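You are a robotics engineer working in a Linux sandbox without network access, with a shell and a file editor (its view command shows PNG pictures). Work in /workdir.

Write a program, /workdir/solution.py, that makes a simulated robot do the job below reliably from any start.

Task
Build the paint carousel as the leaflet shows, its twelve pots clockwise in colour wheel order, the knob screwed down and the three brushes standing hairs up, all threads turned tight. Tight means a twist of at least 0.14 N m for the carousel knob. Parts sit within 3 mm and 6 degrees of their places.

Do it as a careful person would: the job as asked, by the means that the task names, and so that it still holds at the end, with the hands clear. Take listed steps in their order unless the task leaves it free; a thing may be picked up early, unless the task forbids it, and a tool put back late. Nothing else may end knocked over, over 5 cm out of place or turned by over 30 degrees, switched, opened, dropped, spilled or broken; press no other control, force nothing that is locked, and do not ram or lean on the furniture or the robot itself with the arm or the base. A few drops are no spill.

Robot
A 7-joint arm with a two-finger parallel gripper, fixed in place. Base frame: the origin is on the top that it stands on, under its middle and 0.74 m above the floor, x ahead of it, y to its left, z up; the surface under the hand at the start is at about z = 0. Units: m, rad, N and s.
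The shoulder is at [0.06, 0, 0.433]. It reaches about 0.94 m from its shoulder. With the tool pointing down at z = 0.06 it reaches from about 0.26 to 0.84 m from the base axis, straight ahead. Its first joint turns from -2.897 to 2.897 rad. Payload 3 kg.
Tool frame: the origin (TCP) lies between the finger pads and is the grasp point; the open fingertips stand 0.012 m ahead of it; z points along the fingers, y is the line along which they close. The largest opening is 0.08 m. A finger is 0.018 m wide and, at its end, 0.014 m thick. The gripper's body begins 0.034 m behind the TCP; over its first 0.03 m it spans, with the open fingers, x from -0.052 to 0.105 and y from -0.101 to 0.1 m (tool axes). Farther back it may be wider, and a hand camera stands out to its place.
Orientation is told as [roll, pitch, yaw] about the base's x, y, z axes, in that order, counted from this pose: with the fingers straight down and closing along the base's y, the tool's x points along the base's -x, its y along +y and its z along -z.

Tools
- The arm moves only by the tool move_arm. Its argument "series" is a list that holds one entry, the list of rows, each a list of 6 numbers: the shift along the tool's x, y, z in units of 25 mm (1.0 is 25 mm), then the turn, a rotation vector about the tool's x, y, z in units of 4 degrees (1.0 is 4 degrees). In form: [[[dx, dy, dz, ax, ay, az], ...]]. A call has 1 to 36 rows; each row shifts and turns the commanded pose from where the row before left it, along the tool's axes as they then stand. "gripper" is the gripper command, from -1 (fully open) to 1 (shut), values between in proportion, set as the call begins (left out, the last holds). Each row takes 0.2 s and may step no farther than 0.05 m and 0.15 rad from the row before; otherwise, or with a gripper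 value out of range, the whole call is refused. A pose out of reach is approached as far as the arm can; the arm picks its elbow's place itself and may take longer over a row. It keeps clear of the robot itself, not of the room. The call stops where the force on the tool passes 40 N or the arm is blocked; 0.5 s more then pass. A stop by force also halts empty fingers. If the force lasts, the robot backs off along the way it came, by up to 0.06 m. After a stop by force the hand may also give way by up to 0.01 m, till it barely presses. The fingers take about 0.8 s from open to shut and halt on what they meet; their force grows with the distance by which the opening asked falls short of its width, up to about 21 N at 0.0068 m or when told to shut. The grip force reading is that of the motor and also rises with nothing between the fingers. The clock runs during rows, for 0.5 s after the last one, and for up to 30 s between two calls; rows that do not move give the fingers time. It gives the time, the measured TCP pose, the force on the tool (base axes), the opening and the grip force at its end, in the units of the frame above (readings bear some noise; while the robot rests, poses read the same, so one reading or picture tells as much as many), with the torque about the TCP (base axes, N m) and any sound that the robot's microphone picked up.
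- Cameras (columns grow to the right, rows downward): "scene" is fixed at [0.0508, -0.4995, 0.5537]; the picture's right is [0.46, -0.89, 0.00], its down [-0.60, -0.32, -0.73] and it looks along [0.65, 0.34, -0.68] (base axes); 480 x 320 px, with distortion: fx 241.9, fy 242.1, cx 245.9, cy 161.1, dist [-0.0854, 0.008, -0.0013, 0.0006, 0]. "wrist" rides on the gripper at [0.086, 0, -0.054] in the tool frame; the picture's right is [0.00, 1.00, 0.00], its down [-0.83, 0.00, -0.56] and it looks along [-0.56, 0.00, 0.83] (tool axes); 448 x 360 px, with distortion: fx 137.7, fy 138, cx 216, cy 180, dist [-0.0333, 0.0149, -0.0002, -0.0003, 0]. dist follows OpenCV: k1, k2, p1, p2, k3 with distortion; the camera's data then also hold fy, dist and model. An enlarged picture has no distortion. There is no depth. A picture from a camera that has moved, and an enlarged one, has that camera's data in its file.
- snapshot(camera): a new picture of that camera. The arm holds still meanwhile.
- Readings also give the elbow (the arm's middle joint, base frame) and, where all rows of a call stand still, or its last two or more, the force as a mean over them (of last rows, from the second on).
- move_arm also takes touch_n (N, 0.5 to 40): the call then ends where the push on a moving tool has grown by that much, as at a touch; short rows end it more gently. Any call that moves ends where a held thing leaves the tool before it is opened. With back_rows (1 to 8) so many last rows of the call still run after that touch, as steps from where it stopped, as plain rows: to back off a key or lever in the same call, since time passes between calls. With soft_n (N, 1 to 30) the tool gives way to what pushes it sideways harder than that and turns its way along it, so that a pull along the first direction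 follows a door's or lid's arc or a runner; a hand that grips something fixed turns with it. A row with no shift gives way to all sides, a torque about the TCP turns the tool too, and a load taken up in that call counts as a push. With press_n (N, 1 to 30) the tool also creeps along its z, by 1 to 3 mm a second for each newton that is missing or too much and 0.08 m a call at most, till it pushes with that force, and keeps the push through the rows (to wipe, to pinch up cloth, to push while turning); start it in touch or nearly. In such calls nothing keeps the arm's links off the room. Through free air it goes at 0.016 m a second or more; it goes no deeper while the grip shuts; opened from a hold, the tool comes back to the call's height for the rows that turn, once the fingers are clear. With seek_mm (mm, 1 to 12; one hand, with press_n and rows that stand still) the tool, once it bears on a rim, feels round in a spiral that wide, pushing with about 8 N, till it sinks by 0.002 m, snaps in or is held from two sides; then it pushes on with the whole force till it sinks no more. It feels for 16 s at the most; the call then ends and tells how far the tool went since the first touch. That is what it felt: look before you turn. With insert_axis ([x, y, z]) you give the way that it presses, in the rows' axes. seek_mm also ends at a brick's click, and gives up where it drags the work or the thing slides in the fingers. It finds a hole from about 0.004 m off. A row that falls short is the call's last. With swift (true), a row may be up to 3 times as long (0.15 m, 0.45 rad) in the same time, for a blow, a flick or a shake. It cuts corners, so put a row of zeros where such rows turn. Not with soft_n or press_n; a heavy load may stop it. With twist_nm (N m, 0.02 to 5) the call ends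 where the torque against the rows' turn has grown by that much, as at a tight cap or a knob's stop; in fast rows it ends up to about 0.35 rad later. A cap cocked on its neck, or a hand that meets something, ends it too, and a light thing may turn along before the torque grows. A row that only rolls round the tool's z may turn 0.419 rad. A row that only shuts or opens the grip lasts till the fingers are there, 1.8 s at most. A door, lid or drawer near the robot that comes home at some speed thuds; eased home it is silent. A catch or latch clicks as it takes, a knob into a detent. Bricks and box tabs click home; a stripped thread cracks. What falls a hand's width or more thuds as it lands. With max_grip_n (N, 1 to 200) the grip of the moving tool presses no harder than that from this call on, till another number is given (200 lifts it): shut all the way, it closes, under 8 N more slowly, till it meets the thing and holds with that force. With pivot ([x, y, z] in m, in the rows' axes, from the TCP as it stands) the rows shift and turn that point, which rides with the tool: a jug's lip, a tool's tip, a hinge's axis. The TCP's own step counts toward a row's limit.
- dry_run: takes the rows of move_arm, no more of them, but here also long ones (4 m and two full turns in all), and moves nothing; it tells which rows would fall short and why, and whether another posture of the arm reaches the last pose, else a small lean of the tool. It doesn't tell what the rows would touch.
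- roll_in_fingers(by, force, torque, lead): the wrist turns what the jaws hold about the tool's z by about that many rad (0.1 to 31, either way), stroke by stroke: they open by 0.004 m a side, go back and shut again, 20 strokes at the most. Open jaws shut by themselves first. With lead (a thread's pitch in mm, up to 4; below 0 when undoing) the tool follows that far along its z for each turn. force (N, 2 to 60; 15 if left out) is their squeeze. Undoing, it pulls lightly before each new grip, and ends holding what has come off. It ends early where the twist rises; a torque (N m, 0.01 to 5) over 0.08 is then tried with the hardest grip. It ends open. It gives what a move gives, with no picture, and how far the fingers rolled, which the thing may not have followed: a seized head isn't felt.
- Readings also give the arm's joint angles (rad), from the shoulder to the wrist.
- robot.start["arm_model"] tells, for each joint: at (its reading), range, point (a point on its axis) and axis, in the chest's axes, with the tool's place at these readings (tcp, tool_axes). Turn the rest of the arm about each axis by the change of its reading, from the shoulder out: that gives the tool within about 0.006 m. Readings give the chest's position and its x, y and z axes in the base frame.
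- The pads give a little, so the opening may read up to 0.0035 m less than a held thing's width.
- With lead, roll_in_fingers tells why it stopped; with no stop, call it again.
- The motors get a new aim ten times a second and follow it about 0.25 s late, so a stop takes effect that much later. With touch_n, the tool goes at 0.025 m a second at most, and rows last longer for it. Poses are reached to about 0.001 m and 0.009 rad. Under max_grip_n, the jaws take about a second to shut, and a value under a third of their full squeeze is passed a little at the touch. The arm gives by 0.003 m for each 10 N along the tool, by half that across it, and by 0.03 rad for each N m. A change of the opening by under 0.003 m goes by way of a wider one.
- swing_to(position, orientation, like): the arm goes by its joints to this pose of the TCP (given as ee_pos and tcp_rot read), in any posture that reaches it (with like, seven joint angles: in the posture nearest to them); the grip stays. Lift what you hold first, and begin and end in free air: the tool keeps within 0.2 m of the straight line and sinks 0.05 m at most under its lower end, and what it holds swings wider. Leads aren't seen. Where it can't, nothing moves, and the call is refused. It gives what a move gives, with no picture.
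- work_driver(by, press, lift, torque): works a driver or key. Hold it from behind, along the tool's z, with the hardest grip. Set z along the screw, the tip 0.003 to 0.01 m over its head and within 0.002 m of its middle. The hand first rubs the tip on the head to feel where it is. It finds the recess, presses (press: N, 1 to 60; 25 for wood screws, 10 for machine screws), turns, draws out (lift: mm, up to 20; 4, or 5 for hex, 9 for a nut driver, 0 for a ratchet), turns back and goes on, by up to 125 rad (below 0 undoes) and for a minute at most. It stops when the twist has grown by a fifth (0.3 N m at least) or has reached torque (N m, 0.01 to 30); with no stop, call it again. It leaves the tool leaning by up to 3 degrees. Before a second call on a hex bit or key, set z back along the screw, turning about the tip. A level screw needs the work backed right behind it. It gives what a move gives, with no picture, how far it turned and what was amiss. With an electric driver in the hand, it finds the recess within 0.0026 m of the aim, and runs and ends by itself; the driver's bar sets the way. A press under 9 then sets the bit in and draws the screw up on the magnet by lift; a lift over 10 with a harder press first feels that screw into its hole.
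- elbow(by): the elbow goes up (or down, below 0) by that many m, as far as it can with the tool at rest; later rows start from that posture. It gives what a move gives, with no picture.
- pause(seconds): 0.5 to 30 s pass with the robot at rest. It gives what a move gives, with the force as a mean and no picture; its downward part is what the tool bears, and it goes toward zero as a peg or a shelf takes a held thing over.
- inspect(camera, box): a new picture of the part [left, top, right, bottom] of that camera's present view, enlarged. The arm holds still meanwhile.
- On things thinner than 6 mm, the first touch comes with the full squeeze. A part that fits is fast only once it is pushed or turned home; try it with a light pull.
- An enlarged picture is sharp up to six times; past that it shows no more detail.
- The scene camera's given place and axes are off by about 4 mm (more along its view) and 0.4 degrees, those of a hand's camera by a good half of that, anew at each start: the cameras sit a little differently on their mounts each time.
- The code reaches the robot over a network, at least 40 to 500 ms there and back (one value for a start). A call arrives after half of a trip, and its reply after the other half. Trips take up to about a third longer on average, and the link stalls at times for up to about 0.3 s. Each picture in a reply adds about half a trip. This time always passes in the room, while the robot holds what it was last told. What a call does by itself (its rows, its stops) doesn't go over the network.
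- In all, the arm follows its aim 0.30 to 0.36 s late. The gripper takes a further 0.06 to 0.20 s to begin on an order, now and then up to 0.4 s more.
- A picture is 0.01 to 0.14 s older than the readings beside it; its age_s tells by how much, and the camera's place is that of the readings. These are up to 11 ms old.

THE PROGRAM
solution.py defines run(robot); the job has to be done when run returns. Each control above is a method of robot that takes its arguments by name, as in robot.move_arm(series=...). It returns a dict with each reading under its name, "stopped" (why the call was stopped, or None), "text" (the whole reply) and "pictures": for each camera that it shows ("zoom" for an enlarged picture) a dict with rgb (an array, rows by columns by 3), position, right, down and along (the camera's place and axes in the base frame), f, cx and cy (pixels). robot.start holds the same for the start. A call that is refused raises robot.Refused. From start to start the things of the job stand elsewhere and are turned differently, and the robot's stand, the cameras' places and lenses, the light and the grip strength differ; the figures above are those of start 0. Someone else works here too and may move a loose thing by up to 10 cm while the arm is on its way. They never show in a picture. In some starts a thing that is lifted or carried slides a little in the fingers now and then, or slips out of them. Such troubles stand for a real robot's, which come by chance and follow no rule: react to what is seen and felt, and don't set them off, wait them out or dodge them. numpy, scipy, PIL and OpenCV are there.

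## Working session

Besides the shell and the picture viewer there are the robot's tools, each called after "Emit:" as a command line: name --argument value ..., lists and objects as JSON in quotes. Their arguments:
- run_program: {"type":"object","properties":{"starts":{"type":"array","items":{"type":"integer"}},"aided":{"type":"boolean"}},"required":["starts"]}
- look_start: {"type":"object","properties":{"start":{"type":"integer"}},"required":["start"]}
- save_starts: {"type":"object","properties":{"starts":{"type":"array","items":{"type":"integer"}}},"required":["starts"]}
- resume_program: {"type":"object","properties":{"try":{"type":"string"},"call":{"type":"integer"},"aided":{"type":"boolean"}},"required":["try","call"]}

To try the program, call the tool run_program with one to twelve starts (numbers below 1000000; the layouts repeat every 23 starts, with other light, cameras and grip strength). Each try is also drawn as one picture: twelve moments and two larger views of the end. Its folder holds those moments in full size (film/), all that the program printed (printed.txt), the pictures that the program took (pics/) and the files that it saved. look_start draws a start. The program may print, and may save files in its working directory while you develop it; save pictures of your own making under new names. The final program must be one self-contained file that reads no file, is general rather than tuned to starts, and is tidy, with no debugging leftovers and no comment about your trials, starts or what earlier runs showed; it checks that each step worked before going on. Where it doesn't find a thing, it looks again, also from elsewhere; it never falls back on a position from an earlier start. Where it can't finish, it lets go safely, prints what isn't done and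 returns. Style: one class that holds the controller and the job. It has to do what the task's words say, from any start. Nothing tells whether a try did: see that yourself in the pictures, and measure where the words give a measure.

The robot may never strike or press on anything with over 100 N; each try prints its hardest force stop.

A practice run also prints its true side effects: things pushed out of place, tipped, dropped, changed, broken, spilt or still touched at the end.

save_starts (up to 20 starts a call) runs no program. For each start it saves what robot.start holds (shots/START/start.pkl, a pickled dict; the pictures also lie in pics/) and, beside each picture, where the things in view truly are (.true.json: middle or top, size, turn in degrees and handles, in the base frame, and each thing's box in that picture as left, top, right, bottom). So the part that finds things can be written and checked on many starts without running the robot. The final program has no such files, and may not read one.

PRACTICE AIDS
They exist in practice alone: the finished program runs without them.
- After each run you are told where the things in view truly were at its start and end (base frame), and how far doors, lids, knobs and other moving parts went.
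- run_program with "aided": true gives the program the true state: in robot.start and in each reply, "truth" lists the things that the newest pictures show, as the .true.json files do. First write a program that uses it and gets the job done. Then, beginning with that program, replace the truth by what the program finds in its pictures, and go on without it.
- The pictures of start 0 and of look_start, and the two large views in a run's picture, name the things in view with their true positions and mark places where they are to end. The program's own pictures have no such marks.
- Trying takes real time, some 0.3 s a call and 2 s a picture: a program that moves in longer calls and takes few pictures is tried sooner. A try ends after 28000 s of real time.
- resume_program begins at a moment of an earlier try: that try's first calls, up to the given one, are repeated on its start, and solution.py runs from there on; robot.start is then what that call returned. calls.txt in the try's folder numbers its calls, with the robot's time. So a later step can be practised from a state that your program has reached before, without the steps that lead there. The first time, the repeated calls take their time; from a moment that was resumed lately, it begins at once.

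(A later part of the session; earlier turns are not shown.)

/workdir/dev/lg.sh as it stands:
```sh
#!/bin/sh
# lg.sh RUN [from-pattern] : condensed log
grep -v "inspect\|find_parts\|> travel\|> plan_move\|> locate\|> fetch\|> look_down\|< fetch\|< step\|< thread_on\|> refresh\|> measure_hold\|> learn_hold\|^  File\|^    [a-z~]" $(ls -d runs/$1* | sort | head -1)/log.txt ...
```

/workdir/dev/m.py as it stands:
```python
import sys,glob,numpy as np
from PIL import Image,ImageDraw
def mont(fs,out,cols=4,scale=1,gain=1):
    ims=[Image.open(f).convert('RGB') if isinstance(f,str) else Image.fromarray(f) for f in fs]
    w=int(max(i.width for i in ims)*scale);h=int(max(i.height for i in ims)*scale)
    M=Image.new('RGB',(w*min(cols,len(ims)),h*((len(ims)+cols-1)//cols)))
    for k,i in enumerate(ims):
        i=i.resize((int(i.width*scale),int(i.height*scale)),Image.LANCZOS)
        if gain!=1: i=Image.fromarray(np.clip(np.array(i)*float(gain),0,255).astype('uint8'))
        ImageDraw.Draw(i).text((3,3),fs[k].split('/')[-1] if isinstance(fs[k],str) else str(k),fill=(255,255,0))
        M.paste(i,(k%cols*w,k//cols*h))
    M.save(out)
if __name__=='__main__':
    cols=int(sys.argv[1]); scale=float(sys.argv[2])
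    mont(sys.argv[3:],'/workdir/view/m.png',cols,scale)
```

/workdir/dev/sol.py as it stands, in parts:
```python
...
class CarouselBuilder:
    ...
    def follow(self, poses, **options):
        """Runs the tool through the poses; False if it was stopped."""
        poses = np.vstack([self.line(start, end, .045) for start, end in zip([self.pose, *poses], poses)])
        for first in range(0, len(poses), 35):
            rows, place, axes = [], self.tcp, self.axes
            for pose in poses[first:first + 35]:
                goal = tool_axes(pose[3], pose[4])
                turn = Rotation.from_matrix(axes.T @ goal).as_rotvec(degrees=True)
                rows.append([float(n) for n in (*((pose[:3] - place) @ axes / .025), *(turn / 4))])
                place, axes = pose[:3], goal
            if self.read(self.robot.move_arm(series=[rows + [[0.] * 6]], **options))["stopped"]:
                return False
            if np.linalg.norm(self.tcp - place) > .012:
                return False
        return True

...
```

```bash
cd /workdir; grep -n "^ *!" runs/030_start10/log.txt | cut -c1-150 | head -30; echo; grep "> step" runs/030_start10/log.txt | awk '{printf "%s-%s ",$3,$4}'; echo; sh dev/lg.sh 030_start10 "> step knob" 170 | head -70
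```

```text
370:      ! lower RuntimeError('the turntable is held up on its way down')
371:    ! mount RuntimeError('the turntable is held up on its way down')
372:  ! step RuntimeError('the turntable is held up on its way down')
1346:        ! travel RuntimeError('the violet slipped out of the fingers')
1347:      ! bring RuntimeError('the violet slipped out of the fingers')
1348:    ! mount RuntimeError('the violet slipped out of the fingers')
1349:  ! step RuntimeError('the violet slipped out of the fingers')
1443:        ! travel RuntimeError('the violet slipped out of the fingers')
1444:      ! bring RuntimeError('the violet slipped out of the fingers')
1445:    ! mount RuntimeError('the violet slipped out of the fingers')
1446:  ! step RuntimeError('the violet slipped out of the fingers')
1647:        ! travel RuntimeError('the violet slipped out of the fingers')
1648:      ! bring RuntimeError('the violet slipped out of the fingers')
1649:    ! mount RuntimeError('the violet slipped out of the fingers')
1650:  ! step RuntimeError('the violet slipped out of the fingers')

foot-lost washer-loose turntable-loose turntable-loose red-loose red-lost red-loose coral-loose orange-loose amber-loose yellow-loose lime-loose green-loose teal-loose blue-loose indigo-loose violet-loose violet-lost violet-loose violet-lost violet-loose violet-lost violet-loose violet-lost violet-loose violet-loose magenta-loose sleeve-loose block-loose knob-loose knob-mounted knob-mounted knob-mounted knob-mounted knob-mounted knob-mounted knob-mounted knob-mounted knob-mounted knob-mounted knob-mounted 
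> step knob loose
> mount knob
> place_for knob
< place_for [[0.3827 0.4885],0.1360,0.1470]  
> take knob [8] fn
< plan_move plan([0.1716 0.5461 0.0155 2.05   0.    ] cost 0.02 z 0.000 tilt 0.00 n1/1)  
#724 t=1175 rows=3 {gripper:0.0000} [0.3712, 0.4571, 0.2451] F [-0.15, -0.06, 0.18] w 0.0401 0.0  
#725 t=1178 rows=12 {} [0.1714, 0.5473, 0.0873] F [0.1, -0.4, -0.5] w 0.0401 0.1  
#726 t=1179 rows=2 {} [0.1717, 0.5464, 0.0802] F [0.2, 0.1, 0.2] w 0.0401 0.0  
> follow_moves
< follow_moves False  
> measure_part knob
fit fit_part [ 0.0007 -0.0007  0.     -0.      0.      0.    ] support 0.92
< locate knob@[0.1711 0.5466] z0.0000 t0.00 f0.57 s0.92  
#729 t=1183 rows=8 {touch_n:4.0000} [0.1714, 0.5452, 0.0156] F [0.7, -0.4, 0.5] w 0.0401 0.0  
#730 t=1184 rows=2 {} [0.1705, 0.5472, 0.0154] F [-0.3, 0.2, 0.1] w 0.0401 0.1  
#731 t=1186 rows=2 {} [0.1714, 0.546, 0.0156] F [0.5, -0.3, 0.3] w 0.0401 0.0  
#732 t=1188 rows=3 {gripper:1.0000} [0.1714, 0.5463, 0.016] F [0.21, 0.0, -0.11] w 0.0232 41.2  
fit learn_hold [0.0006 0.0002 0.016  0.005 ] support 0.96
< learn_hold  hold([0.0006 0.0002 0.016 ] 0.005) 
#734 t=1189 rows=3 {} [0.1708, 0.5472, 0.0235] F [0.7, 0.1, -0.7] w 0.0232 41.0  
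#735 t=1191 rows=4 {} [0.171, 0.5461, 0.0841] F [0.4, 0.3, 0.5] w 0.0232 41.0  
< take True  
> bring fn
#736 t=1192 rows=2 {} [0.1709, 0.5459, 0.0912] F [0.0, 0.2, -0.1] w 0.0232 41.5  
#737 t=1195 rows=12 {} [0.3829, 0.4883, 0.2032] F [-0.3, 0.2, -0.5] w 0.0232 40.6  
#738 t=1196 rows=2 {} [0.3826, 0.4893, 0.2056] F [0.6, -0.7, -0.3] w 0.0232 41.3  
fit measure_hold [0.0006 0.0002 0.016  0.005 ] support 0.86
< measure_hold False hold([0.0006 0.0002 0.016 ] 0.005) 
< bring plan([0.3824 0.4891 0.152  1.6678 0.005 ] cost 1.80 z 0.136 tilt 0.00 n1/1)  
> insert plan([0.3824 0.4891 0.152  1.6678 0.005 ] cost 1.80 z 0.136 tilt 0.00 n1/1) 0.1470 0.0030
#740 t=1199 rows=8 {touch_n:4.0000} [0.3826, 0.4891, 0.1752] F [-0.3, 0.4, -0.8] w 0.0232 41.2  
#741 t=1200 rows=3 {touch_n:4.0000} [0.3824, 0.4887, 0.1684] F [0.6, 0.1, -0.1] w 0.0232 41.0  
fit measure_hold [0.0006 0.0002 0.016  0.005 ] support 0.93
< measure_hold False hold([0.0006 0.0002 0.016 ] 0.005) 
#743 t=1202 rows=6 {touch_n:4.0000} [0.3827, 0.4893, 0.1624] F [-0.3, -0.4, -0.2] w 0.0232 41.2 STOP row 5 touch
fit measure_hold [0.0007 0.0002 0.016  0.005 ] support 0.93
< measure_hold False hold([0.0006 0.0002 0.016 ] 0.005) 
> seek
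#745 t=1208 rows=3 {press_n:7,seek_mm:3,insert_axis:[-0.0070,-0.0050,1.0000]} [0.3831, 0.4887, 0.1597] F [0.15, -1.25, 5.52] w 0.0232 40.8 STOP row 3: it sank and bears a
> screw_down knob
#746 roll_in_fingers t=1264 rows= {by:15,force:30,torque:0.1900,lead:1.2500} [0.3831, 0.4887, 0.1566] F [-0.2, 0.08, 0.05] w 0.0364 0.0  {'fingers rolled': 14.992, 'strok
#747 roll_in_fingers t=1329 rows= {by:15,force:30,torque:0.1900,lead:1.2500} [0.3814, 0.4886, 0.1544] F [0.36, 0.18, -0.17] w 0.0372 0.0  {'fingers rolled': 14.992, 'stro
#748 roll_in_fingers t=1379 rows= {by:15,force:30,torque:0.1900,lead:1.2500} [0.383, 0.4885, 0.1531] F [-0.29, -0.11, 0.06] w 0.0371 0.1 STOP the twist at the wrist rose 
> tighten knob
#749 t=1380 rows=3 {gripper:0.0000} [0.383, 0.4884, 0.153] F [0.1, -0.1, -0.07] w 0.0399 0.0  
#750 t=1382 rows=4 {} [0.383, 0.4888, 0.2048] F [-0.3, -0.1, -0.2] w 0.0399 0.1  
#751 t=1383 rows=3 {} [0.3822, 0.4889, 0.2028] F [0.5, 0.0, 0.2] w 0.0399 0.0  
#752 t=1386 rows=12 {touch_n:4.0000} [0.3826, 0.4891, 0.1528] F [0.0, 0.1, -0.5] w 0.0399 0.1  
#753 pause t=1388 rows= {seconds:0.5000} [0.3826, 0.4891, 0.1529] F [0.22, 0.23, 0.05] w 0.0399 0.2  
#754 pause t=1389 rows= {seconds:0.5000} [0.3826, 0.4891, 0.1529] F [-0.06, -0.13, -0.04] w 0.0399 0.1  
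#755 pause t=1390 rows= {seconds:0.5000} [0.3826, 0.4891, 0.1529] F [-0.16, -0.07, -0.11] w 0.0399 0.1  
#756 pause t=1391 rows= {seconds:0.5000} [0.3826, 0.4891, 0.1529] F [0.11, 0.01, -0.28] w 0.0399 0.0  
#757 pause t=1392 rows= {seconds:0.5000} [0.3826, 0.4891, 0.1529] F [0.0, 0.07, -0.18] w 0.0399 0.1  
#758 t=1394 rows=3 {gripper:1.0000} [0.3831, 0.4891, 0.1529] F [1.84, 0.11, 0.07] w 0.0227 40.8  
#759 t=1396 rows=30 {twist_nm:0.1400} [0.3829, 0.4896, 0.1528] F [2.3, -0.4, -0.6] w 0.0226 40.6 STOP row 4: the torque grew by the amount asked; the c {'stopped in row 4
#760 pause t=1397 rows= {seconds:0.5000} [0.3829, 0.4896, 0.1528] F [1.16, -0.04, 0.24] w 0.0226 41.7  
#761 pause t=1398 rows= {seconds:0.5000} [0.3829, 0.4896, 0.1528] F [0.36, -0.19, 0.06] w 0.0226 41.0  
#762 pause t=1399 rows= {seconds:0.5000} [0.3829, 0.4896, 0.1528] F [0.22, 0.41, 0.08] w 0.0226 41.1  
#763 pause t=1400 rows= {seconds:0.5000} [0.3829, 0.4896, 0.1528] F [0.15, 0.03, 0.02] w 0.0226 41.2  
#764 pause t=1401 rows= {seconds:0.5000} [0.3829, 0.4896, 0.1528] F [0.07, 0.28, 0.04] w 0.0226 40.8  
#765 t=1402 rows=30 {twist_nm:0.1400} [0.3829, 0.4896, 0.1528] F [-0.4, 0.2, 0.5] w 0.0225 41.0 STOP row 3: the torque grew by the amount asked; the c {'stopped in row 3'
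#766 pause t=1404 rows= {seconds:0.5000} [0.3829, 0.4896, 0.1528] F [-0.17, 0.27, 0.08] w 0.0225 40.9  
#767 pause t=1405 rows= {seconds:0.5000} [0.3829, 0.4896, 0.1528] F [-0.05, 0.27, -0.12] w 0.0225 40.8  
#768 pause t=1406 rows= {seconds:0.5000} [0.3829, 0.4896, 0.1528] F [0.06, -0.01, -0.07] w 0.0225 40.7  
#769 pause t=1407 rows= {seconds:0.5000} [0.3829, 0.4896, 0.1528] F [-0.07, 0.44, 0.28] w 0.0225 40.9  
#770 pause t=1408 rows= {seconds:0.5000} [0.3829, 0.4896, 0.1528] F [-0.01, 0.27, 0.09] w 0.0225 40.4  
#771 t=1409 rows=30 {twist_nm:0.1400} [0.383, 0.4896, 0.1528] F [-0.3, 0.2, 0.4] w 0.0225 40.7 STOP row 3: the torque grew by the amount asked; the c {'stopped in row 3':
#772 pause t=1410 rows= {seconds:0.5000} [0.3829, 0.4896, 0.1528] F [0.13, -0.09, 0.19] w 0.0225 41.6  
#773 pause t=1412 rows= {seconds:0.5000} [0.3829, 0.4896, 0.1528] F [-0.28, -0.15, 0.23] w 0.0225 40.8  
```

```bash
cd /workdir; grep -n "^ *!" runs/030_start0/log.txt | cut -c1-150 | head -30; echo; grep "> step" runs/030_start0/log.txt | awk '{printf "%s-%s ",$3,$4}'; echo; sh dev/lg.sh 030_start0 "> step knob" 170 | head -50
```

```text
foot-lost washer-loose turntable-loose red-loose coral-loose orange-loose amber-loose yellow-loose lime-loose green-loose teal-loose blue-loose indigo-loose violet-loose magenta-loose sleeve-loose block-loose knob-loose knob-mounted knob-mounted knob-mounted knob-mounted knob-mounted knob-mounted knob-mounted knob-mounted knob-mounted knob-mounted knob-mounted 
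> step knob loose
> mount knob
> place_for knob
< place_for [[0.582  0.0419],0.1360,0.1470]  
> take knob [8] fn
< plan_move plan([ 0.47    0.224   0.0155 -0.3028  0.    ] cost 0.04 z 0.000 tilt 0.00 n1/1)  
#524 t=888 rows=3 {gripper:0.0000} [0.548, 0.0388, 0.2458] F [-0.01, -0.02, 0.02] w 0.0404 0.1  
#525 t=891 rows=12 {} [0.4701, 0.2239, 0.0871] F [0.3, 0.7, -0.1] w 0.0404 0.1  
#526 t=892 rows=2 {} [0.4698, 0.2248, 0.0799] F [0.3, -0.9, -0.2] w 0.0404 0.0  
> follow_moves
< follow_moves False  
> measure_part knob
fit fit_part [ 0.      0.0003 -0.     -0.      0.      0.    ] support 0.86
< locate knob@[0.47   0.2255] z0.0000 t0.00 f0.52 s0.86  
#529 t=897 rows=8 {touch_n:4.0000} [0.4702, 0.2251, 0.0155] F [-0.4, 0.4, -1.1] w 0.0404 0.0  
#530 t=898 rows=3 {gripper:1.0000} [0.4703, 0.225, 0.0155] F [-0.16, -0.16, 0.18] w 0.023 21.6  
fit learn_hold [0.0004 0.0001 0.0155 0.003 ] support 0.59
< learn_hold  hold([0.0004 0.0001 0.0155] 0.003) 
#532 t=900 rows=3 {} [0.47, 0.2251, 0.0239] F [0.1, -0.5, -1.1] w 0.023 20.4  
#533 t=902 rows=4 {} [0.4694, 0.2259, 0.0834] F [0.6, -0.4, -0.9] w 0.023 21.2  
< take True  
> bring fn
#534 t=903 rows=2 {} [0.4695, 0.2258, 0.0901] F [0.4, -0.7, -0.6] w 0.023 20.7  
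#535 t=906 rows=12 {} [0.582, 0.0426, 0.2059] F [-0.1, -0.3, -0.8] w 0.023 20.9  
fit measure_hold [0.0003 0.0002 0.0155 0.003 ] support 0.93
< measure_hold False hold([0.0004 0.0001 0.0155] 0.003) 
< bring plan([ 0.5823  0.0417  0.1515 -0.7227  0.003 ] cost 1.93 z 0.136 tilt 0.00 n1/1)  
> insert plan([ 0.5823  0.0417  0.1515 -0.7227  0.003 ] cost 1.93 z 0.136 tilt 0.00 n1/1) 0.1470 0.0030
#537 t=909 rows=8 {touch_n:4.0000} [0.5832, 0.0422, 0.1738] F [-0.3, -0.4, 0.3] w 0.023 20.8  
#538 t=911 rows=3 {touch_n:4.0000} [0.5815, 0.0414, 0.1672] F [0.4, 0.1, 0.1] w 0.023 20.6  
fit measure_hold [0.0004 0.0002 0.0155 0.003 ] support 0.93
< measure_hold False hold([0.0004 0.0001 0.0155] 0.003) 
#540 t=913 rows=6 {touch_n:4.0000} [0.5825, 0.0423, 0.1597] F [-0.8, 0.0, 1.2] w 0.023 21.2 STOP row 6 touch
> screw_down knob
#541 roll_in_fingers t=977 rows= {by:15,force:30,torque:0.1900,lead:1.2500} [0.5823, 0.0422, 0.1559] F [0.09, 0.02, -0.05] w 0.0368 0.1  {'fingers rolled': 14.992, 'strok
#542 roll_in_fingers t=1040 rows= {by:15,force:30,torque:0.1900,lead:1.2500} [0.5829, 0.042, 0.1544] F [0.06, 0.1, 0.12] w 0.0368 0.1  {'fingers rolled': 14.992, 'strokes
#543 roll_in_fingers t=1078 rows= {by:15,force:30,torque:0.1900,lead:1.2500} [0.5828, 0.0419, 0.1523] F [-0.2, 0.13, 0.0] w 0.0359 0.1 STOP the twist at the wrist rose to
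> tighten knob
#544 t=1080 rows=3 {gripper:0.0000} [0.5828, 0.0418, 0.1522] F [-0.03, -0.1, -0.01] w 0.0399 0.0  
#545 t=1083 rows=10 {} [0.5829, 0.0427, 0.2047] F [0.2, 0.3, -0.7] w 0.0399 0.0  
#546 t=1086 rows=13 {} [0.5817, 0.0415, 0.2022] F [-0.6, 0.5, -0.2] w 0.0399 0.0  
#547 t=1089 rows=11 {touch_n:4.0000} [0.5818, 0.0411, 0.1529] F [-0.1, -0.1, -0.6] w 0.0399 0.1  
#548 pause t=1090 rows= {seconds:0.5000} [0.5818, 0.041, 0.1529] F [0.15, 0.19, 0.1] w 0.0399 0.1  
#549 pause t=1092 rows= {seconds:0.5000} [0.5818, 0.041, 0.1529] F [0.0, 0.4, -0.11] w 0.0399 0.1  
#550 pause t=1093 rows= {seconds:0.5000} [0.5818, 0.041, 0.1529] F [-0.14, 0.1, 0.1] w 0.0399 0.1  
#551 pause t=1094 rows= {seconds:0.5000} [0.5818, 0.041, 0.1529] F [0.01, 0.1, -0.09] w 0.0399 0.1  
#552 pause t=1095 rows= {seconds:0.5000} [0.5818, 0.041, 0.1529] F [-0.19, -0.12, 0.19] w 0.0399 0.1  
#553 t=1097 rows=3 {gripper:1.0000} [0.5816, 0.0413, 0.1529] F [-0.5, 0.75, 0.24] w 0.0233 20.8  
#554 t=1098 rows=30 {twist_nm:0.1400} [0.5817, 0.0414, 0.1529] F [0.1, 1.7, 0.8] w 0.0233 21.6 STOP row 3: the torque grew by the amount asked; the c {'stopped in row 3':
#555 pause t=1099 rows= {seconds:0.5000} [0.5817, 0.0414, 0.1529] F [-0.16, 0.44, 0.28] w 0.0233 20.5  
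```

```bash
cd /workdir; for s in 10 0 2; do d=runs/030_start$s; ls -l --time-style=full-iso $d/log.txt $d/film.png $d/calls.txt | awk '{print $7,$9}'; ls -lt --time-style=full-iso $d | tail -1 | awk '{print $7,$9}'; tail -1 $d/log.txt; done; for s in 10 0; do sed -n '/> tighten/,$p' runs/030_start$s/log.txt | grep "#" | grep -v inspect | head -42 | sed -E 's/ *#([0-9]+) ([a-z_]+).* T \[[^,]*,[^,]*, ([^]]*)\].*/\2:\3/; s/move_arm/\nM/; s/pause://' | tr '\n' ' '; echo; done; grep "< tighten" runs/030_start10/log.txt runs/030_start0/log.txt | awk '{printf "%s ",$NF}'; grep -m3 -i "roll_in" runs/030_start10/log.txt | cut -c150-500
```

```text
00:00:00.000000000 runs/030_start10/calls.txt
00:00:00.000000000 runs/030_start10/film.png
16:37:49.753107549 runs/030_start10/log.txt
00:00:00.000000000 film.png
cpu total 42
00:00:00.000000000 runs/030_start0/calls.txt
00:00:00.000000000 runs/030_start0/film.png
16:26:20.529303528 runs/030_start0/log.txt
00:00:00.000000000 film.png
cpu total 37
00:00:00.000000000 runs/030_start2/calls.txt
00:00:00.000000000 runs/030_start2/film.png
15:17:55.521350009 runs/030_start2/log.txt
00:00:00.000000000 film.png
cpu total 24
 M:0.03  M:-0.01  M:0.02  M:0.03 0.0 0.0 -0.02 0.01 0.04  M:-0.02  M:-0.19 -0.2 -0.16 -0.15 -0.17 -0.15  M:-0.29 -0.24 -0.26 -0.24 -0.19 -0.22  M:-0.25 -0.24 -0.23 -0.23 -0.22 -0.21  M:-0.2 -0.22 -0.2 -0.18 -0.21 -0.12  M:-0.02  M:0.01  M:0.0  M:0.0  M:0.0  M:0.03 -0.03 -0.03 
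 M:-0.03  M:0.02  M:0.0  M:0.02 -0.01 0.02 0.01 0.01 0.0  M:0.03  M:-0.08 -0.12 -0.1 -0.11 -0.14 -0.11  M:-0.08 -0.1 -0.09 -0.11 -0.11 -0.05  M:-0.13 -0.1 -0.15 -0.09 -0.09 -0.06  M:-0.16 -0.15 -0.14 -0.12 -0.12 -0.14  M:0.01  M:-0.01  M:-0.01  M:0.02  M:-0.01  M:-0.01 0.01 -0.01 
0.000 0.000 0.000 0.000 0.000 0.000 0.000 0.000 0.000 0.000 0.000 0.000 0.000 0.000 0.000 0.000 0.000 0.000 0.000 0.000 0.000 0.000 0.000 0.000 0.05] w 0.0364 0.0  {'fingers rolled': 14.992, 'strokes': 6}
.04] w 0.0372 0.0  {'fingers rolled': 14.992, 'strokes': 6}
-0.01] w 0.0371 0.1 STOP the twist at the wrist rose to the torque asked for {'fingers rolled': 7.522, 'strokes': 5}
```

```bash
cd /workdir; grep -A22 "roll_in" runs/028_start10/log.txt | tail -18 | cut -c1-150; grep "#759 \|#765 " runs/030_start10/log.txt | cut -c1-330; grep -n "^759\|^760\|^ *759\|^ *765" runs/030_start10/calls.txt | cut -c1-250;  for s in 10 0; do sed -n '/> tighten/,$p' runs/030_start$s/log.txt | grep "twist_nm" | sed -E 's/.* T \[[^,]*,[^,]*, ([^]]*)\].*STOP stopped in row ([0-9]+).*/\1@\2/; s/.* T \[[^,]*,[^,]*, ([^]]*)\].*/\1/' | tr '\n' ' '; echo; done
```

```text
      #293 move_arm t=779 rows=3 {} [0.3831, 0.4885, 0.153] F [0.27, -0.5, 0.36] T [0.03, 0.04, 0.3] w 0.0225 41.3  
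      #294 move_arm t=780 rows=3 {} [0.3831, 0.4884, 0.153] F [-0.36, -1.13, 0.19] T [0.0, -0.01, 0.41] w 0.0227 41.0  
      #295 move_arm t=782 rows=3 {gripper:0.0000} [0.3831, 0.4883, 0.1529] F [-0.15, -0.39, -0.06] T [0.02, -0.01, -0.01] w 0.0394 0.1  
      #296 move_arm t=784 rows=4 {} [0.3835, 0.4882, 0.2029] F [-0.1, -0.1, -0.1] T [0.02, 0.01, -0.02] w 0.0394 0.0  
  > step brush 1
    > stand_brush brush 1
      > read_block
        > look_down [0.3827 0.4886] 0.3000
          > travel [ 0.4277  0.4456  0.2198 -0.7628  0.35  ]
          ! travel RuntimeError('there is no clear way for the arm')
        ! look_down RuntimeError('there is no clear way for the arm')
      ! read_block RuntimeError('there is no clear way for the arm')
    ! stand_brush RuntimeError('there is no clear way for the arm')
  ! step RuntimeError('there is no clear way for the arm')
! build RuntimeError('there is no clear way for the arm')
Traceback (most recent call last):
  File "solution.py", line 1510, in run
    c.build()
759:759 1395.6 s move_arm
760:760 1396.7 s pause
765:765 1402.5 s move_arm
-0.19@4 -0.29@3 -0.25@3 -0.2@3 -0.25@4 -0.25@4 -0.25@3 -0.14@3 -0.18@4 -0.23@3 -0.25@3 -0.26@3 -0.19@4 -0.25@4 -0.22@3 -0.25@3 -0.18@4 -0.24@3 -0.16@3 -0.21@3 0.02@4 -0.24@3 -0.25@3 -0.24@3 -0.26@4 -0.25@3 -0.2@3 -0.26@3 -0.13@4 -0.21@3 -0.22@3 -0.27@3 -0.15@4 -0.23@3 -0.26@3 -0.27@3 -0.18@4 -0.24@3 -0.19@3 -0.24@3 0.0@4 -0.27@3 -0.27@3 -0.23@3 -0.05@4 -0.19@3 -0.24@3 -0.26@3 
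-0.08@3 -0.08@3 -0.13@3 -0.16@3 -0.06@3 -0.14@3 -0.14@3 -0.13@3 -0.13@3 -0.11@3 -0.15@3 -0.17@3 -0.16@3 -0.14@3 -0.13@3 -0.13@3 -0.14@2 -0.15@3 -0.14@3 -0.11@3 -0.1@3 -0.12@3 -0.17@3 -0.15@3 -0.12@3 -0.15@3 -0.13@3 -0.17@3 -0.14@3 -0.16@3 -0.13@3 -0.15@3 -0.11@3 -0.17@3 -0.16@3 -0.17@3 -0.13@2 -0.14@3 -0.13@3 -0.14@3 -0.14@3 -0.15@3 -0.13@3 -0.17@4 -0.13@3 -0.14@3 -0.15@3 -0.17@3 
```

View /workdir/runs/030_start10/film.png

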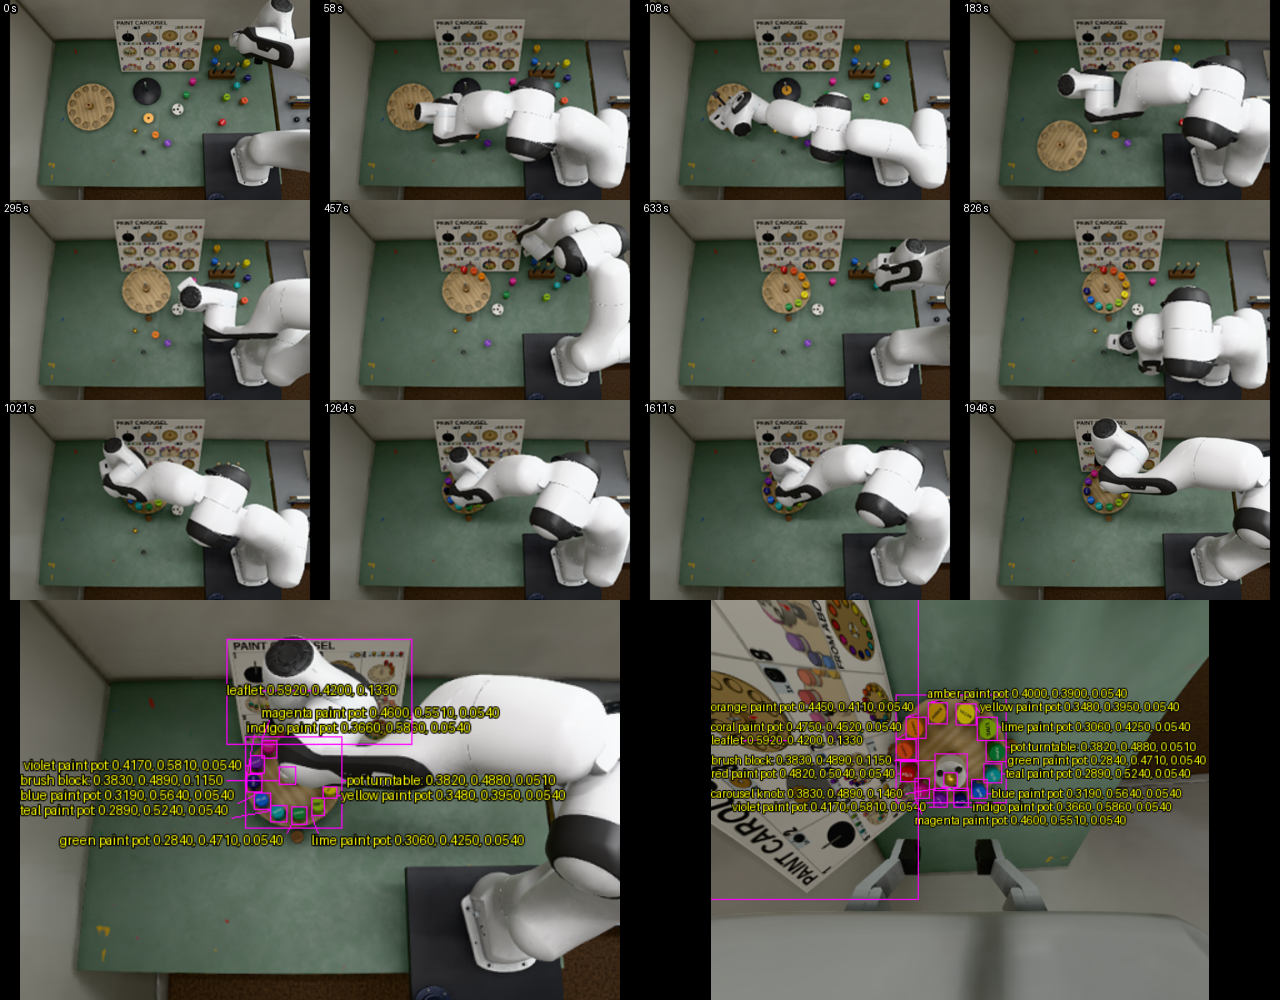

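```bash
cd /workdir; sed -n 335,372p runs/030_start10/log.txt | grep -v "inspect" | sed 's/^ *//; s/move_arm //; s/stopped in row/row/; s/: the force on the tool changed.*/ touch/' | cut -c1-175; echo ....; sh dev/lg.sh 030_start10 "> step red loose" 150 | awk '/> step red lost/{f=1} {a[NR]=$0} f&&!g{for(i=NR-14;i<NR;i++)print a[i]; g=1} f{print; if(++n>22)exit}'
```

```text
fit learn_hold [0.0015 0.0001 0.0362 0.852 ] support 0.70
< learn_hold  hold([0.0015 0.0001 0.0362] 0.852) TRUE@78 {'centre': [0.3, 0.783, 0.024], 'size': [0.252, 0.252, 0.048], 'yaw': 20.0, 'tilt': 0, 'foot_top_z': [0.0, 0.048]} EST
#79 t=115 rows=2 {} [0.3002, 0.7835, 0.0408] F [0.7, 0.4, -4.1] T [0.0, -0.03, -0.02] w 0.0357 41.1  
#80 t=116 rows=4 {} [0.2984, 0.7833, 0.1047] F [0.2, 0.8, -3.1] T [-0.04, 0.02, -0.04] w 0.0357 41.6  
< take True  
> bring fn
> travel [0.3833 0.49   0.2252 1.0571 0.852 ]
#81 t=119 rows=6 {} [0.2987, 0.783, 0.2121] F [-0.4, -1.1, -3.3] T [0.0, -0.03, 0.02] w 0.0357 40.6  
#82 t=125 rows=27 {} [0.3827, 0.4903, 0.2248] F [0.2, 0.0, -3.5] T [0.02, 0.04, -0.02] w 0.0357 40.6  
> measure_hold
fit measure_hold [0.0017 0.     0.0362 0.852 ] support 0.92
< measure_hold False hold([0.0015 0.0001 0.0362] 0.852) TRUE@83 {'centre': [0.382, 0.489, 0.213], 'size': [0.252, 0.252, 0.048], 'yaw': -142.0, 'tilt': 0, 'foot_top_z': [0.188
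< bring plan([0.3833 0.49   0.0632 1.0571 0.852 ] cost 0.74 z 0.027 tilt 0.00 n1/1)  
> insert plan([0.3833 0.49   0.0632 1.0571 0.852 ] cost 0.74 z 0.027 tilt 0.00 n1/1) 0.1470 0.0055
#84 t=127 rows=7 {touch_n:4.0000} [0.383, 0.4897, 0.1966] F [0.3, -0.1, -4.1] T [-0.01, 0.02, -0.01] w 0.0357 41.1  
#85 t=129 rows=3 {touch_n:4.0000} [0.3839, 0.4903, 0.1876] F [-0.1, -0.6, -2.8] T [0.01, 0.0, 0.01] w 0.0357 41.1  
> measure_hold
fit measure_hold [0.0016 0.     0.0362 0.852 ] support 0.94
< measure_hold False hold([0.0015 0.0001 0.0362] 0.852) TRUE@86 {'centre': [0.383, 0.49, 0.175], 'size': [0.252, 0.252, 0.048], 'yaw': -142.0, 'tilt': 0, 'foot_top_z': [0.15, 
#87 t=131 rows=7 {touch_n:4.0000} [0.3819, 0.4903, 0.1767] F [0.4, 0.9, -3.6] T [-0.03, 0.01, -0.02] w 0.0357 41.0  
> lower 0.0270 True
#88 t=132 rows=23 {touch_n:6.0000} [0.3834, 0.49, 0.1702] F [1.1, -0.9, -3.6] T [-0.07, -0.04, -0.01] w 0.0357 40.9 STOP row 4 touch
> seek
#89 t=145 rows=3 {press_n:7,seek_mm:3,insert_axis:[-0.7513,-0.0013,0.6600]} [0.3832, 0.4899, 0.1148] F [2.93, -3.56, -1.94] T [0.0, -0.06, 0.0] w 0.0357 40.9  
#90 t=146 rows=11 {touch_n:6.0000} [0.3831, 0.4902, 0.1131] F [1.9, -2.6, -5.3] T [0.02, 0.01, -0.01] w 0.0357 40.9 STOP row 2 touch
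#91 t=148 rows=11 {touch_n:6.0000} [0.383, 0.49, 0.1121] F [2.3, -2.6, -4.5] T [-0.06, -0.02, 0.01] w 0.0357 41.0 STOP row 3 touch
#92 t=150 rows=10 {touch_n:6.0000} [0.383, 0.49, 0.0852] F [1.8, -2.7, -5.4] T [-0.03, -0.01, 0.01] w 0.0357 41.1 STOP row 8 touch
#93 t=151 rows=5 {touch_n:6.0000} [0.3831, 0.4899, 0.0846] F [1.1, -0.9, -4.4] T [-0.02, -0.06, 0.02] w 0.0357 40.7 STOP row 3 touch
> measure_hold
fit measure_hold [0.0016 0.     0.0362 0.852 ] support 0.75
< measure_hold False hold([0.0015 0.0001 0.0362] 0.852) TRUE@94 {'centre': [0.383, 0.489, 0.072], 'size': [0.252, 0.252, 0.048], 'yaw': -141.0, 'tilt': 0, 'foot_top_z': [0.048
! lower RuntimeError('the turntable is held up on its way down')
! mount RuntimeError('the turntable is held up on its way down')
! step RuntimeError('the turntable is held up on its way down')
....
#170 swing_to t=280 rows=  [0.2842, 0.2219, 0.1501] F [0.2, 0.4, -0.8] w 0.046 0.0  
#171 pause t=281 rows= {seconds:0.5000} [0.2841, 0.222, 0.1501] F [-0.02, -0.15, -0.35] w 0.046 0.1  
< swing True  
fit fit_part [0.0001 0.     0.     0.     0.     0.    ] support 0.87
< locate red@[0.2968 0.1907] z0.0000 t0.00 f-1.51 s0.87  TRUE@172 {'centre': [0.297, 0.191, 0.023], 'yaw': -52.0, 'tilt': 0, 'foot_top_z': [0.0, 0.046
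#173 t=289 rows=33 {} [0.3258, 0.17, 0.1501] F [0.9, 0.4, -0.9] w 0.046 0.0  
> swing [0.3256 0.1697 0.1505 2.4247 0.    ] [ 0.5686  0.1275 -0.0001  2.9551 -0.0008  0.0589 -1.8554]
#174 swing_to t=291 rows=  [0.3253, 0.1693, 0.1502] F [-0.1, -0.6, 0.3] w 0.046 0.0  
#175 pause t=292 rows= {seconds:0.5000} [0.3253, 0.1694, 0.1502] F [0.1, -0.16, 0.04] w 0.046 0.1  
< swing True  
fit fit_part [-0.0002  0.0001  0.      0.      0.      0.    ] support 0.86
< locate red@[0.2966 0.1908] z0.0000 t0.00 f-0.83 s0.86  TRUE@176 {'centre': [0.297, 0.191, 0.023], 'yaw': -52.0, 'tilt': 0, 'foot_top_z': [0.0, 0.046
< sits False  
< mount   cpu 2.2
> step red lost
> find red
#177 t=295 rows=7 {} [0.2638, 0.2433, 0.2492] F [-1.0, 0.1, -0.1] w 0.046 0.0  
> blobs [view,view] red 0.0169 [[-0.12  -0.208],[0.716 1.048]]
< blobs [rec]  
> examine red [0.2971 0.1905]
#180 t=297 rows=7 {} [0.2756, 0.249, 0.1096] F [-0.2, 0.0, -0.3] w 0.046 0.1  
> blobs [view] red 0.0169 [[0.2445 0.1379],[0.3497 0.2431]] 0.0010
< blobs [rec]  
#182 t=299 rows=5 {} [0.3111, 0.1718, 0.1363] F [-0.6, -0.1, 0.3] w 0.046 0.1  
> swing [0.3108 0.1714 0.1355 2.1784 0.    ] [ 0.6004  0.1883 -0.0002  2.9716  0.0006 -0.0184 -1.5788]
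#183 swing_to t=301 rows=  [0.3107, 0.1717, 0.135] F [0.2, -0.6, 0.0] w 0.046 0.0  
#184 pause t=302 rows= {seconds:0.5000} [0.3109, 0.1717, 0.1351] F [0.09, 0.12, -0.16] w 0.046 0.1  
< swing True  
fit fit_part [-0.0005 -0.0001 -0.0005 -0.0022  0.0029 -0.0015] support 0.85
fit fit_part [ 0.0006 -0.0003 -0.0013  0.0029  0.001  -0.0598] support 0.28
fit fit_part [ 0.0008 -0.0005 -0.0001 -0.0196 -0.0029  0.0137] support 0.25
fit fit_part [-0.0001  0.001  -0.0026  0.0028  0.1673 -0.0143] support 0.22
fit fit_part [-0.0001 -0.001   0.0003 -0.0825 -0.0041  0.0558] support 0.27
fit fit_part [ 0.0005 -0.0001 -0.0005  0.0008  0.0009 -0.0211] support 0.20
< locate red@[0.2967 0.1911] z0.0000 t0.00 f0.65 s0.85  TRUE@185 {'centre': [0.297, 0.191, 0.023], 'yaw': -52.0, 'tilt': 0, 'foot_top_z': [0.0, 0.046]
> face_is_blank view red@[0.2967 0.1911] z0.0000 t0.00 f0.65 s0.85
< face_is_blank False  
```

```bash
cd /workdir; sed -n '1320,1790p' runs/030_start10/log.txt | grep "> step\|< plan_move\|< locate\|< learn\|gripper:1\|slipped\|< bring\|< examine\|< face\|< sits\|STOP\|sound\|heard\|> put_down\|> move_aside" | grep -v "! travel\|! bring\|! mount" | sed 's/^ *//; s/move_arm //; s/T \[[^]]*\] //; s/stopped in row/row/; s/: the force on the tool changed.*/ touch/; s/.size.: \[[^]]*\], //' | cut -c1-200
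```

```text
< locate violet@[0.1074 0.3814] z0.0000 t0.00 f-1.46 s0.79  TRUE@469 {'centre': [0.108, 0.382, 0.023], 'yaw': -138.0, 'tilt': 0, 'foot_top_z': [0.0, 0.046]} 
#473 t=793 rows=3 {gripper:1.0000} [0.1076, 0.3813, 0.0386] F [-0.03, -0.12, 0.29] w 0.0333 40.8  
< learn_hold  hold([ 0.002  -0.0002  0.0386] 0.002) TRUE@474 {'centre': [0.108, 0.382, 0.023], 'yaw': -138.0, 'tilt': 0, 'foot_top_z': [0.0, 0.046]} ES
#477 t=798 rows=4 {} [0.1071, 0.3805, 0.1633] F [0.3, -0.4, 0.4] w 0.0 32.1 STOP row 4: the held thing left the tool; the commande {'heard': 'thud', 'stopped in row 4': 'the held thing left the tool; 
! step RuntimeError('the violet slipped out of the fingers')
> step violet lost
< locate violet@[0.0961 0.385 ] z0.0000 t0.00 f-2.89 s0.55  TRUE@492 {'centre': [0.097, 0.385, 0.023], 'yaw': -166.0, 'tilt': 0, 'foot_top_z': [0.0, 0.046]} 
< face_is_blank False  
< examine True  
> step violet loose
< plan_move plan([0.0961 0.385  0.038  3.0306 0.    ] cost 0.00 z 0.000 tilt 0.00 n1/1)  
< locate violet@[0.0966 0.385 ] z0.0000 t0.00 f-1.02 s0.75  TRUE@496 {'centre': [0.097, 0.385, 0.023], 'yaw': -166.0, 'tilt': 0, 'foot_top_z': [0.0, 0.046]} 
#500 t=828 rows=3 {gripper:1.0000} [0.0969, 0.3848, 0.0379] F [0.06, -0.09, 0.11] w 0.033 40.5  
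< learn_hold  hold([ 0.0018 -0.0002  0.0379] -0.002) TRUE@501 {'centre': [0.097, 0.385, 0.023], 'yaw': -166.0, 'tilt': 0, 'foot_top_z': [0.0, 0.046]} ES
#505 t=834 rows=19 {} [0.1605, 0.4558, 0.1623] F [0.0, -0.7, 0.4] w 0.0001 29.6 STOP row 7: the held thing left the tool; the commande {'heard': 'thud', 'stopped in row 7': 'the held thing left the to
! step RuntimeError('the violet slipped out of the fingers')
> step violet lost
< locate violet@[0.0665 0.42  ] z0.0000 t1.57 f2.68 s0.72  TRUE@519 {'centre': [0.067, 0.42, 0.017], 'yaw': -117.0, 'tilt': 89, 'foot_top_z': [-0.007, 0.041]} 
< examine True  
> step violet loose
> move_aside violet
< plan_move plan([0.0532 0.4267 0.0209 2.6751 0.72  ] cost 0.31 z 0.000 tilt 1.57 n1/1)  
< locate violet@[0.0668 0.42  ] z0.0000 t1.57 f2.68 s0.69  TRUE@524 {'centre': [0.067, 0.42, 0.017], 'yaw': -117.0, 'tilt': 89, 'foot_top_z': [-0.007, 0.041]} 
#528 t=865 rows=3 {gripper:1.0000} [0.0537, 0.4266, 0.0214] F [-0.15, 0.06, -0.06] w 0.033 40.5  
< learn_hold  hold([-0.0045  0.0001  0.0389] -0.857) TRUE@529 {'centre': [0.067, 0.42, 0.017], 'yaw': -117.0, 'tilt': 89, 'foot_top_z': [-0.008, 0.041]} ES
> put_down [6]
< bring plan([ 0.0605  0.3531  0.0419  4.3459 -0.6568] cost 1.31 z 0.000 tilt 0.20 n1/1)  
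< locate violet@[0.0621 0.3592] z0.0000 t0.00 f-1.56 s0.85  TRUE@544 {'centre': [0.062, 0.36, 0.023], 'yaw': -64.0, 'tilt': 0, 'foot_top_z': [0.0, 0.046]} 
< locate violet@[0.0618 0.3593] z0.0000 t0.00 f-0.27 s0.87  TRUE@548 {'centre': [0.062, 0.36, 0.023], 'yaw': -64.0, 'tilt': 0, 'foot_top_z': [0.0, 0.046]} 
< sits False  
> step violet lost
< locate violet@[0.062 0.359] z0.0000 t0.00 f-2.84 s0.47  TRUE@555 {'centre': [0.062, 0.36, 0.023], 'yaw': -64.0, 'tilt': 0, 'foot_top_z': [0.0, 0.046]} 
< face_is_blank False  
< examine True  
> step violet loose
< plan_move plan([0.062  0.359  0.038  2.3331 0.    ] cost 0.00 z 0.000 tilt 0.00 n1/1)  
< locate violet@[0.0618 0.3595] z0.0000 t0.00 f-0.53 s0.90  TRUE@559 {'centre': [0.062, 0.36, 0.023], 'yaw': -64.0, 'tilt': 0, 'foot_top_z': [0.0, 0.046]} 
#562 t=917 rows=3 {gripper:1.0000} [0.0616, 0.3597, 0.0379] F [0.0, 0.01, -0.12] w 0.0334 40.8  
< learn_hold  hold([0.0018 0.0003 0.0379] 0.000) TRUE@563 {'centre': [0.062, 0.359, 0.023], 'yaw': -64.0, 'tilt': 0, 'foot_top_z': [0.0, 0.046]} ES
#567 t=925 rows=21 {} [0.1482, 0.4596, 0.1623] F [-0.6, 0.1, -0.2] w 0.0 29.4 STOP row 9: the held thing left the tool; the commande {'stopped in row 9': 'the held thing left the tool; the commanded p
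! step RuntimeError('the violet slipped out of the fingers')
> step violet lost
< locate violet@[0.0309 0.4028] z0.0000 t1.57 f3.12 s0.82  TRUE@582 {'centre': [0.032, 0.403, 0.017], 'yaw': -91.0, 'tilt': 89, 'foot_top_z': [-0.001, 0.035]} 
< examine True  
> step violet loose
> move_aside violet
< plan_move plan([0.0159 0.4032 0.0209 3.1181 0.72  ] cost 0.22 z 0.000 tilt 1.57 n1/1)  
< locate violet@[0.031  0.4031] z0.0000 t1.57 f3.11 s0.88  TRUE@587 {'centre': [0.032, 0.403, 0.017], 'yaw': -91.0, 'tilt': 89, 'foot_top_z': [-0.001, 0.035]} 
#591 t=958 rows=3 {gripper:1.0000} [0.0163, 0.4038, 0.0208] F [0.18, 0.08, 0.04] w 0.0329 40.8  
< learn_hold  hold([-0.0039 -0.0002  0.0393] -0.856) TRUE@592 {'centre': [0.032, 0.403, 0.017], 'yaw': -92.0, 'tilt': 89, 'foot_top_z': [-0.001, 0.034]} ES
> put_down [6]
< bring plan([-0.0007  0.3758  0.0473  4.8549 -0.8558] cost 4.69 z 0.008 tilt 0.00 n1/1)  
< locate violet@[0.0009 0.3721] z0.0000 t0.00 f-1.81 s0.87  TRUE@607 {'centre': [0.001, 0.373, 0.023], 'yaw': 9.0, 'tilt': 0, 'foot_top_z': [0.0, 0.046]} 
< sits True  
> step violet loose
< plan_move plan([-0.      0.372   0.038   4.7676  0.    ] cost 0.00 z 0.000 tilt 0.00 n1/1)  
```

```bash
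cd /workdir; grep -h "< learn_hold" runs/030_start10/log.txt runs/030_start0/log.txt | sed -E 's/.*hold\(\[ ?([^]]*)\] ([^)]*)\).*/\1 \2/' | tr '\n' ';'; echo; ls runs/030_start2/state_* | head -5; python dev/m.py 4 .45 runs/030_start10/f0474_learn_hold.jpg runs/030_start10/f0469_fit_part.jpg runs/030_start10/f0544_fit_part.jpg runs/030_start10/f0548_fit_part.jpg runs/030_start10/f0529_learn_hold.jpg runs/030_start10/f0524_fit_part.jpg runs/030_start10/f0172_fit_part.jpg runs/030_start10/f0176_fit_part.jpg; grep -m1 "gripper:1" runs/030_start2/log.txt | cut -c1-170
```

```text
0.0007 0.     0.0066 0.718;0.0015 0.0001 0.0362 0.852;0.0004 0.0001 0.0358 0.850;0.0006 0.0001 0.0384 0.717;0.0012 -0.0002  0.0374 0.000;0.0011 0.0002 0.0383 0.253;0.0022 -0.0001  0.0382 0.002;0.0005 0.0001 0.0379 -0.255;0.0006 0.     0.0383 0.005;0.0012 -0.      0.0384 0.000;0.0006 0.0001 0.0374 0.005;0.0018 -0.      0.0383 0.000;0.0017 0.0003 0.0379 0.003;0.0014 0.     0.0385 0.002;0.002  -0.0002  0.0386 0.002;0.0018 -0.0002  0.0379 -0.002;-0.0045  0.0001  0.0389 -0.857;0.0018 0.0003 0.0379 0.000;-0.0039 -0.0002  0.0393 -0.856;0.0018 -0.0001  0.0376 0.000;0.0006 -0.      0.0374 0.250;0.0012 0.0002 0.0172 0.452;0.0003 0.0001 0.0305 0.248;0.0006 0.0002 0.016  0.005;0.0002 -0.      0.0068 0.721;0.0002 0.0001 0.0379 0.005;-0.0006  0.      0.036  0.853;0.0005 0.0001 0.0381 -0.000;0.0016 0.     0.038  0.002;0.0001 0.0001 0.0377 -0.000;0.0006 0.0001 0.0382 0.002;0.0018 0.0001 0.0382 -0.000;-0.     -0.0002  0.0385 0.246;0.0009 0.0004 0.038  -0.003;0.0002 0.0002 0.0377 -0.003;0.0011 0.0001 0.0375 0.248;0.0018 -0.      0.0383 0.005;0.0013 -0.0001  0.0382 0.246;0.0003 -0.0004  0.0378 -0.004;0.001  0.     0.0172 0.457;0.0002 -0.      0.0301 0.719;0.0004 0.0001 0.0155 0.003;
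runs/030_start2/state_0000.pkl
runs/030_start2/state_0037.pkl
runs/030_start2/state_0070.pkl
runs/030_start2/state_0167.pkl
runs/030_start2/state_0177.pkl
        #51 move_arm t=74 rows=3 {gripper:1.0000} [0.1972, 0.1446, 0.0183] F [-0.09, 0.07, 0.34] T [-0.01, 0.04, 0.01] w 0.0512 21.2  
```

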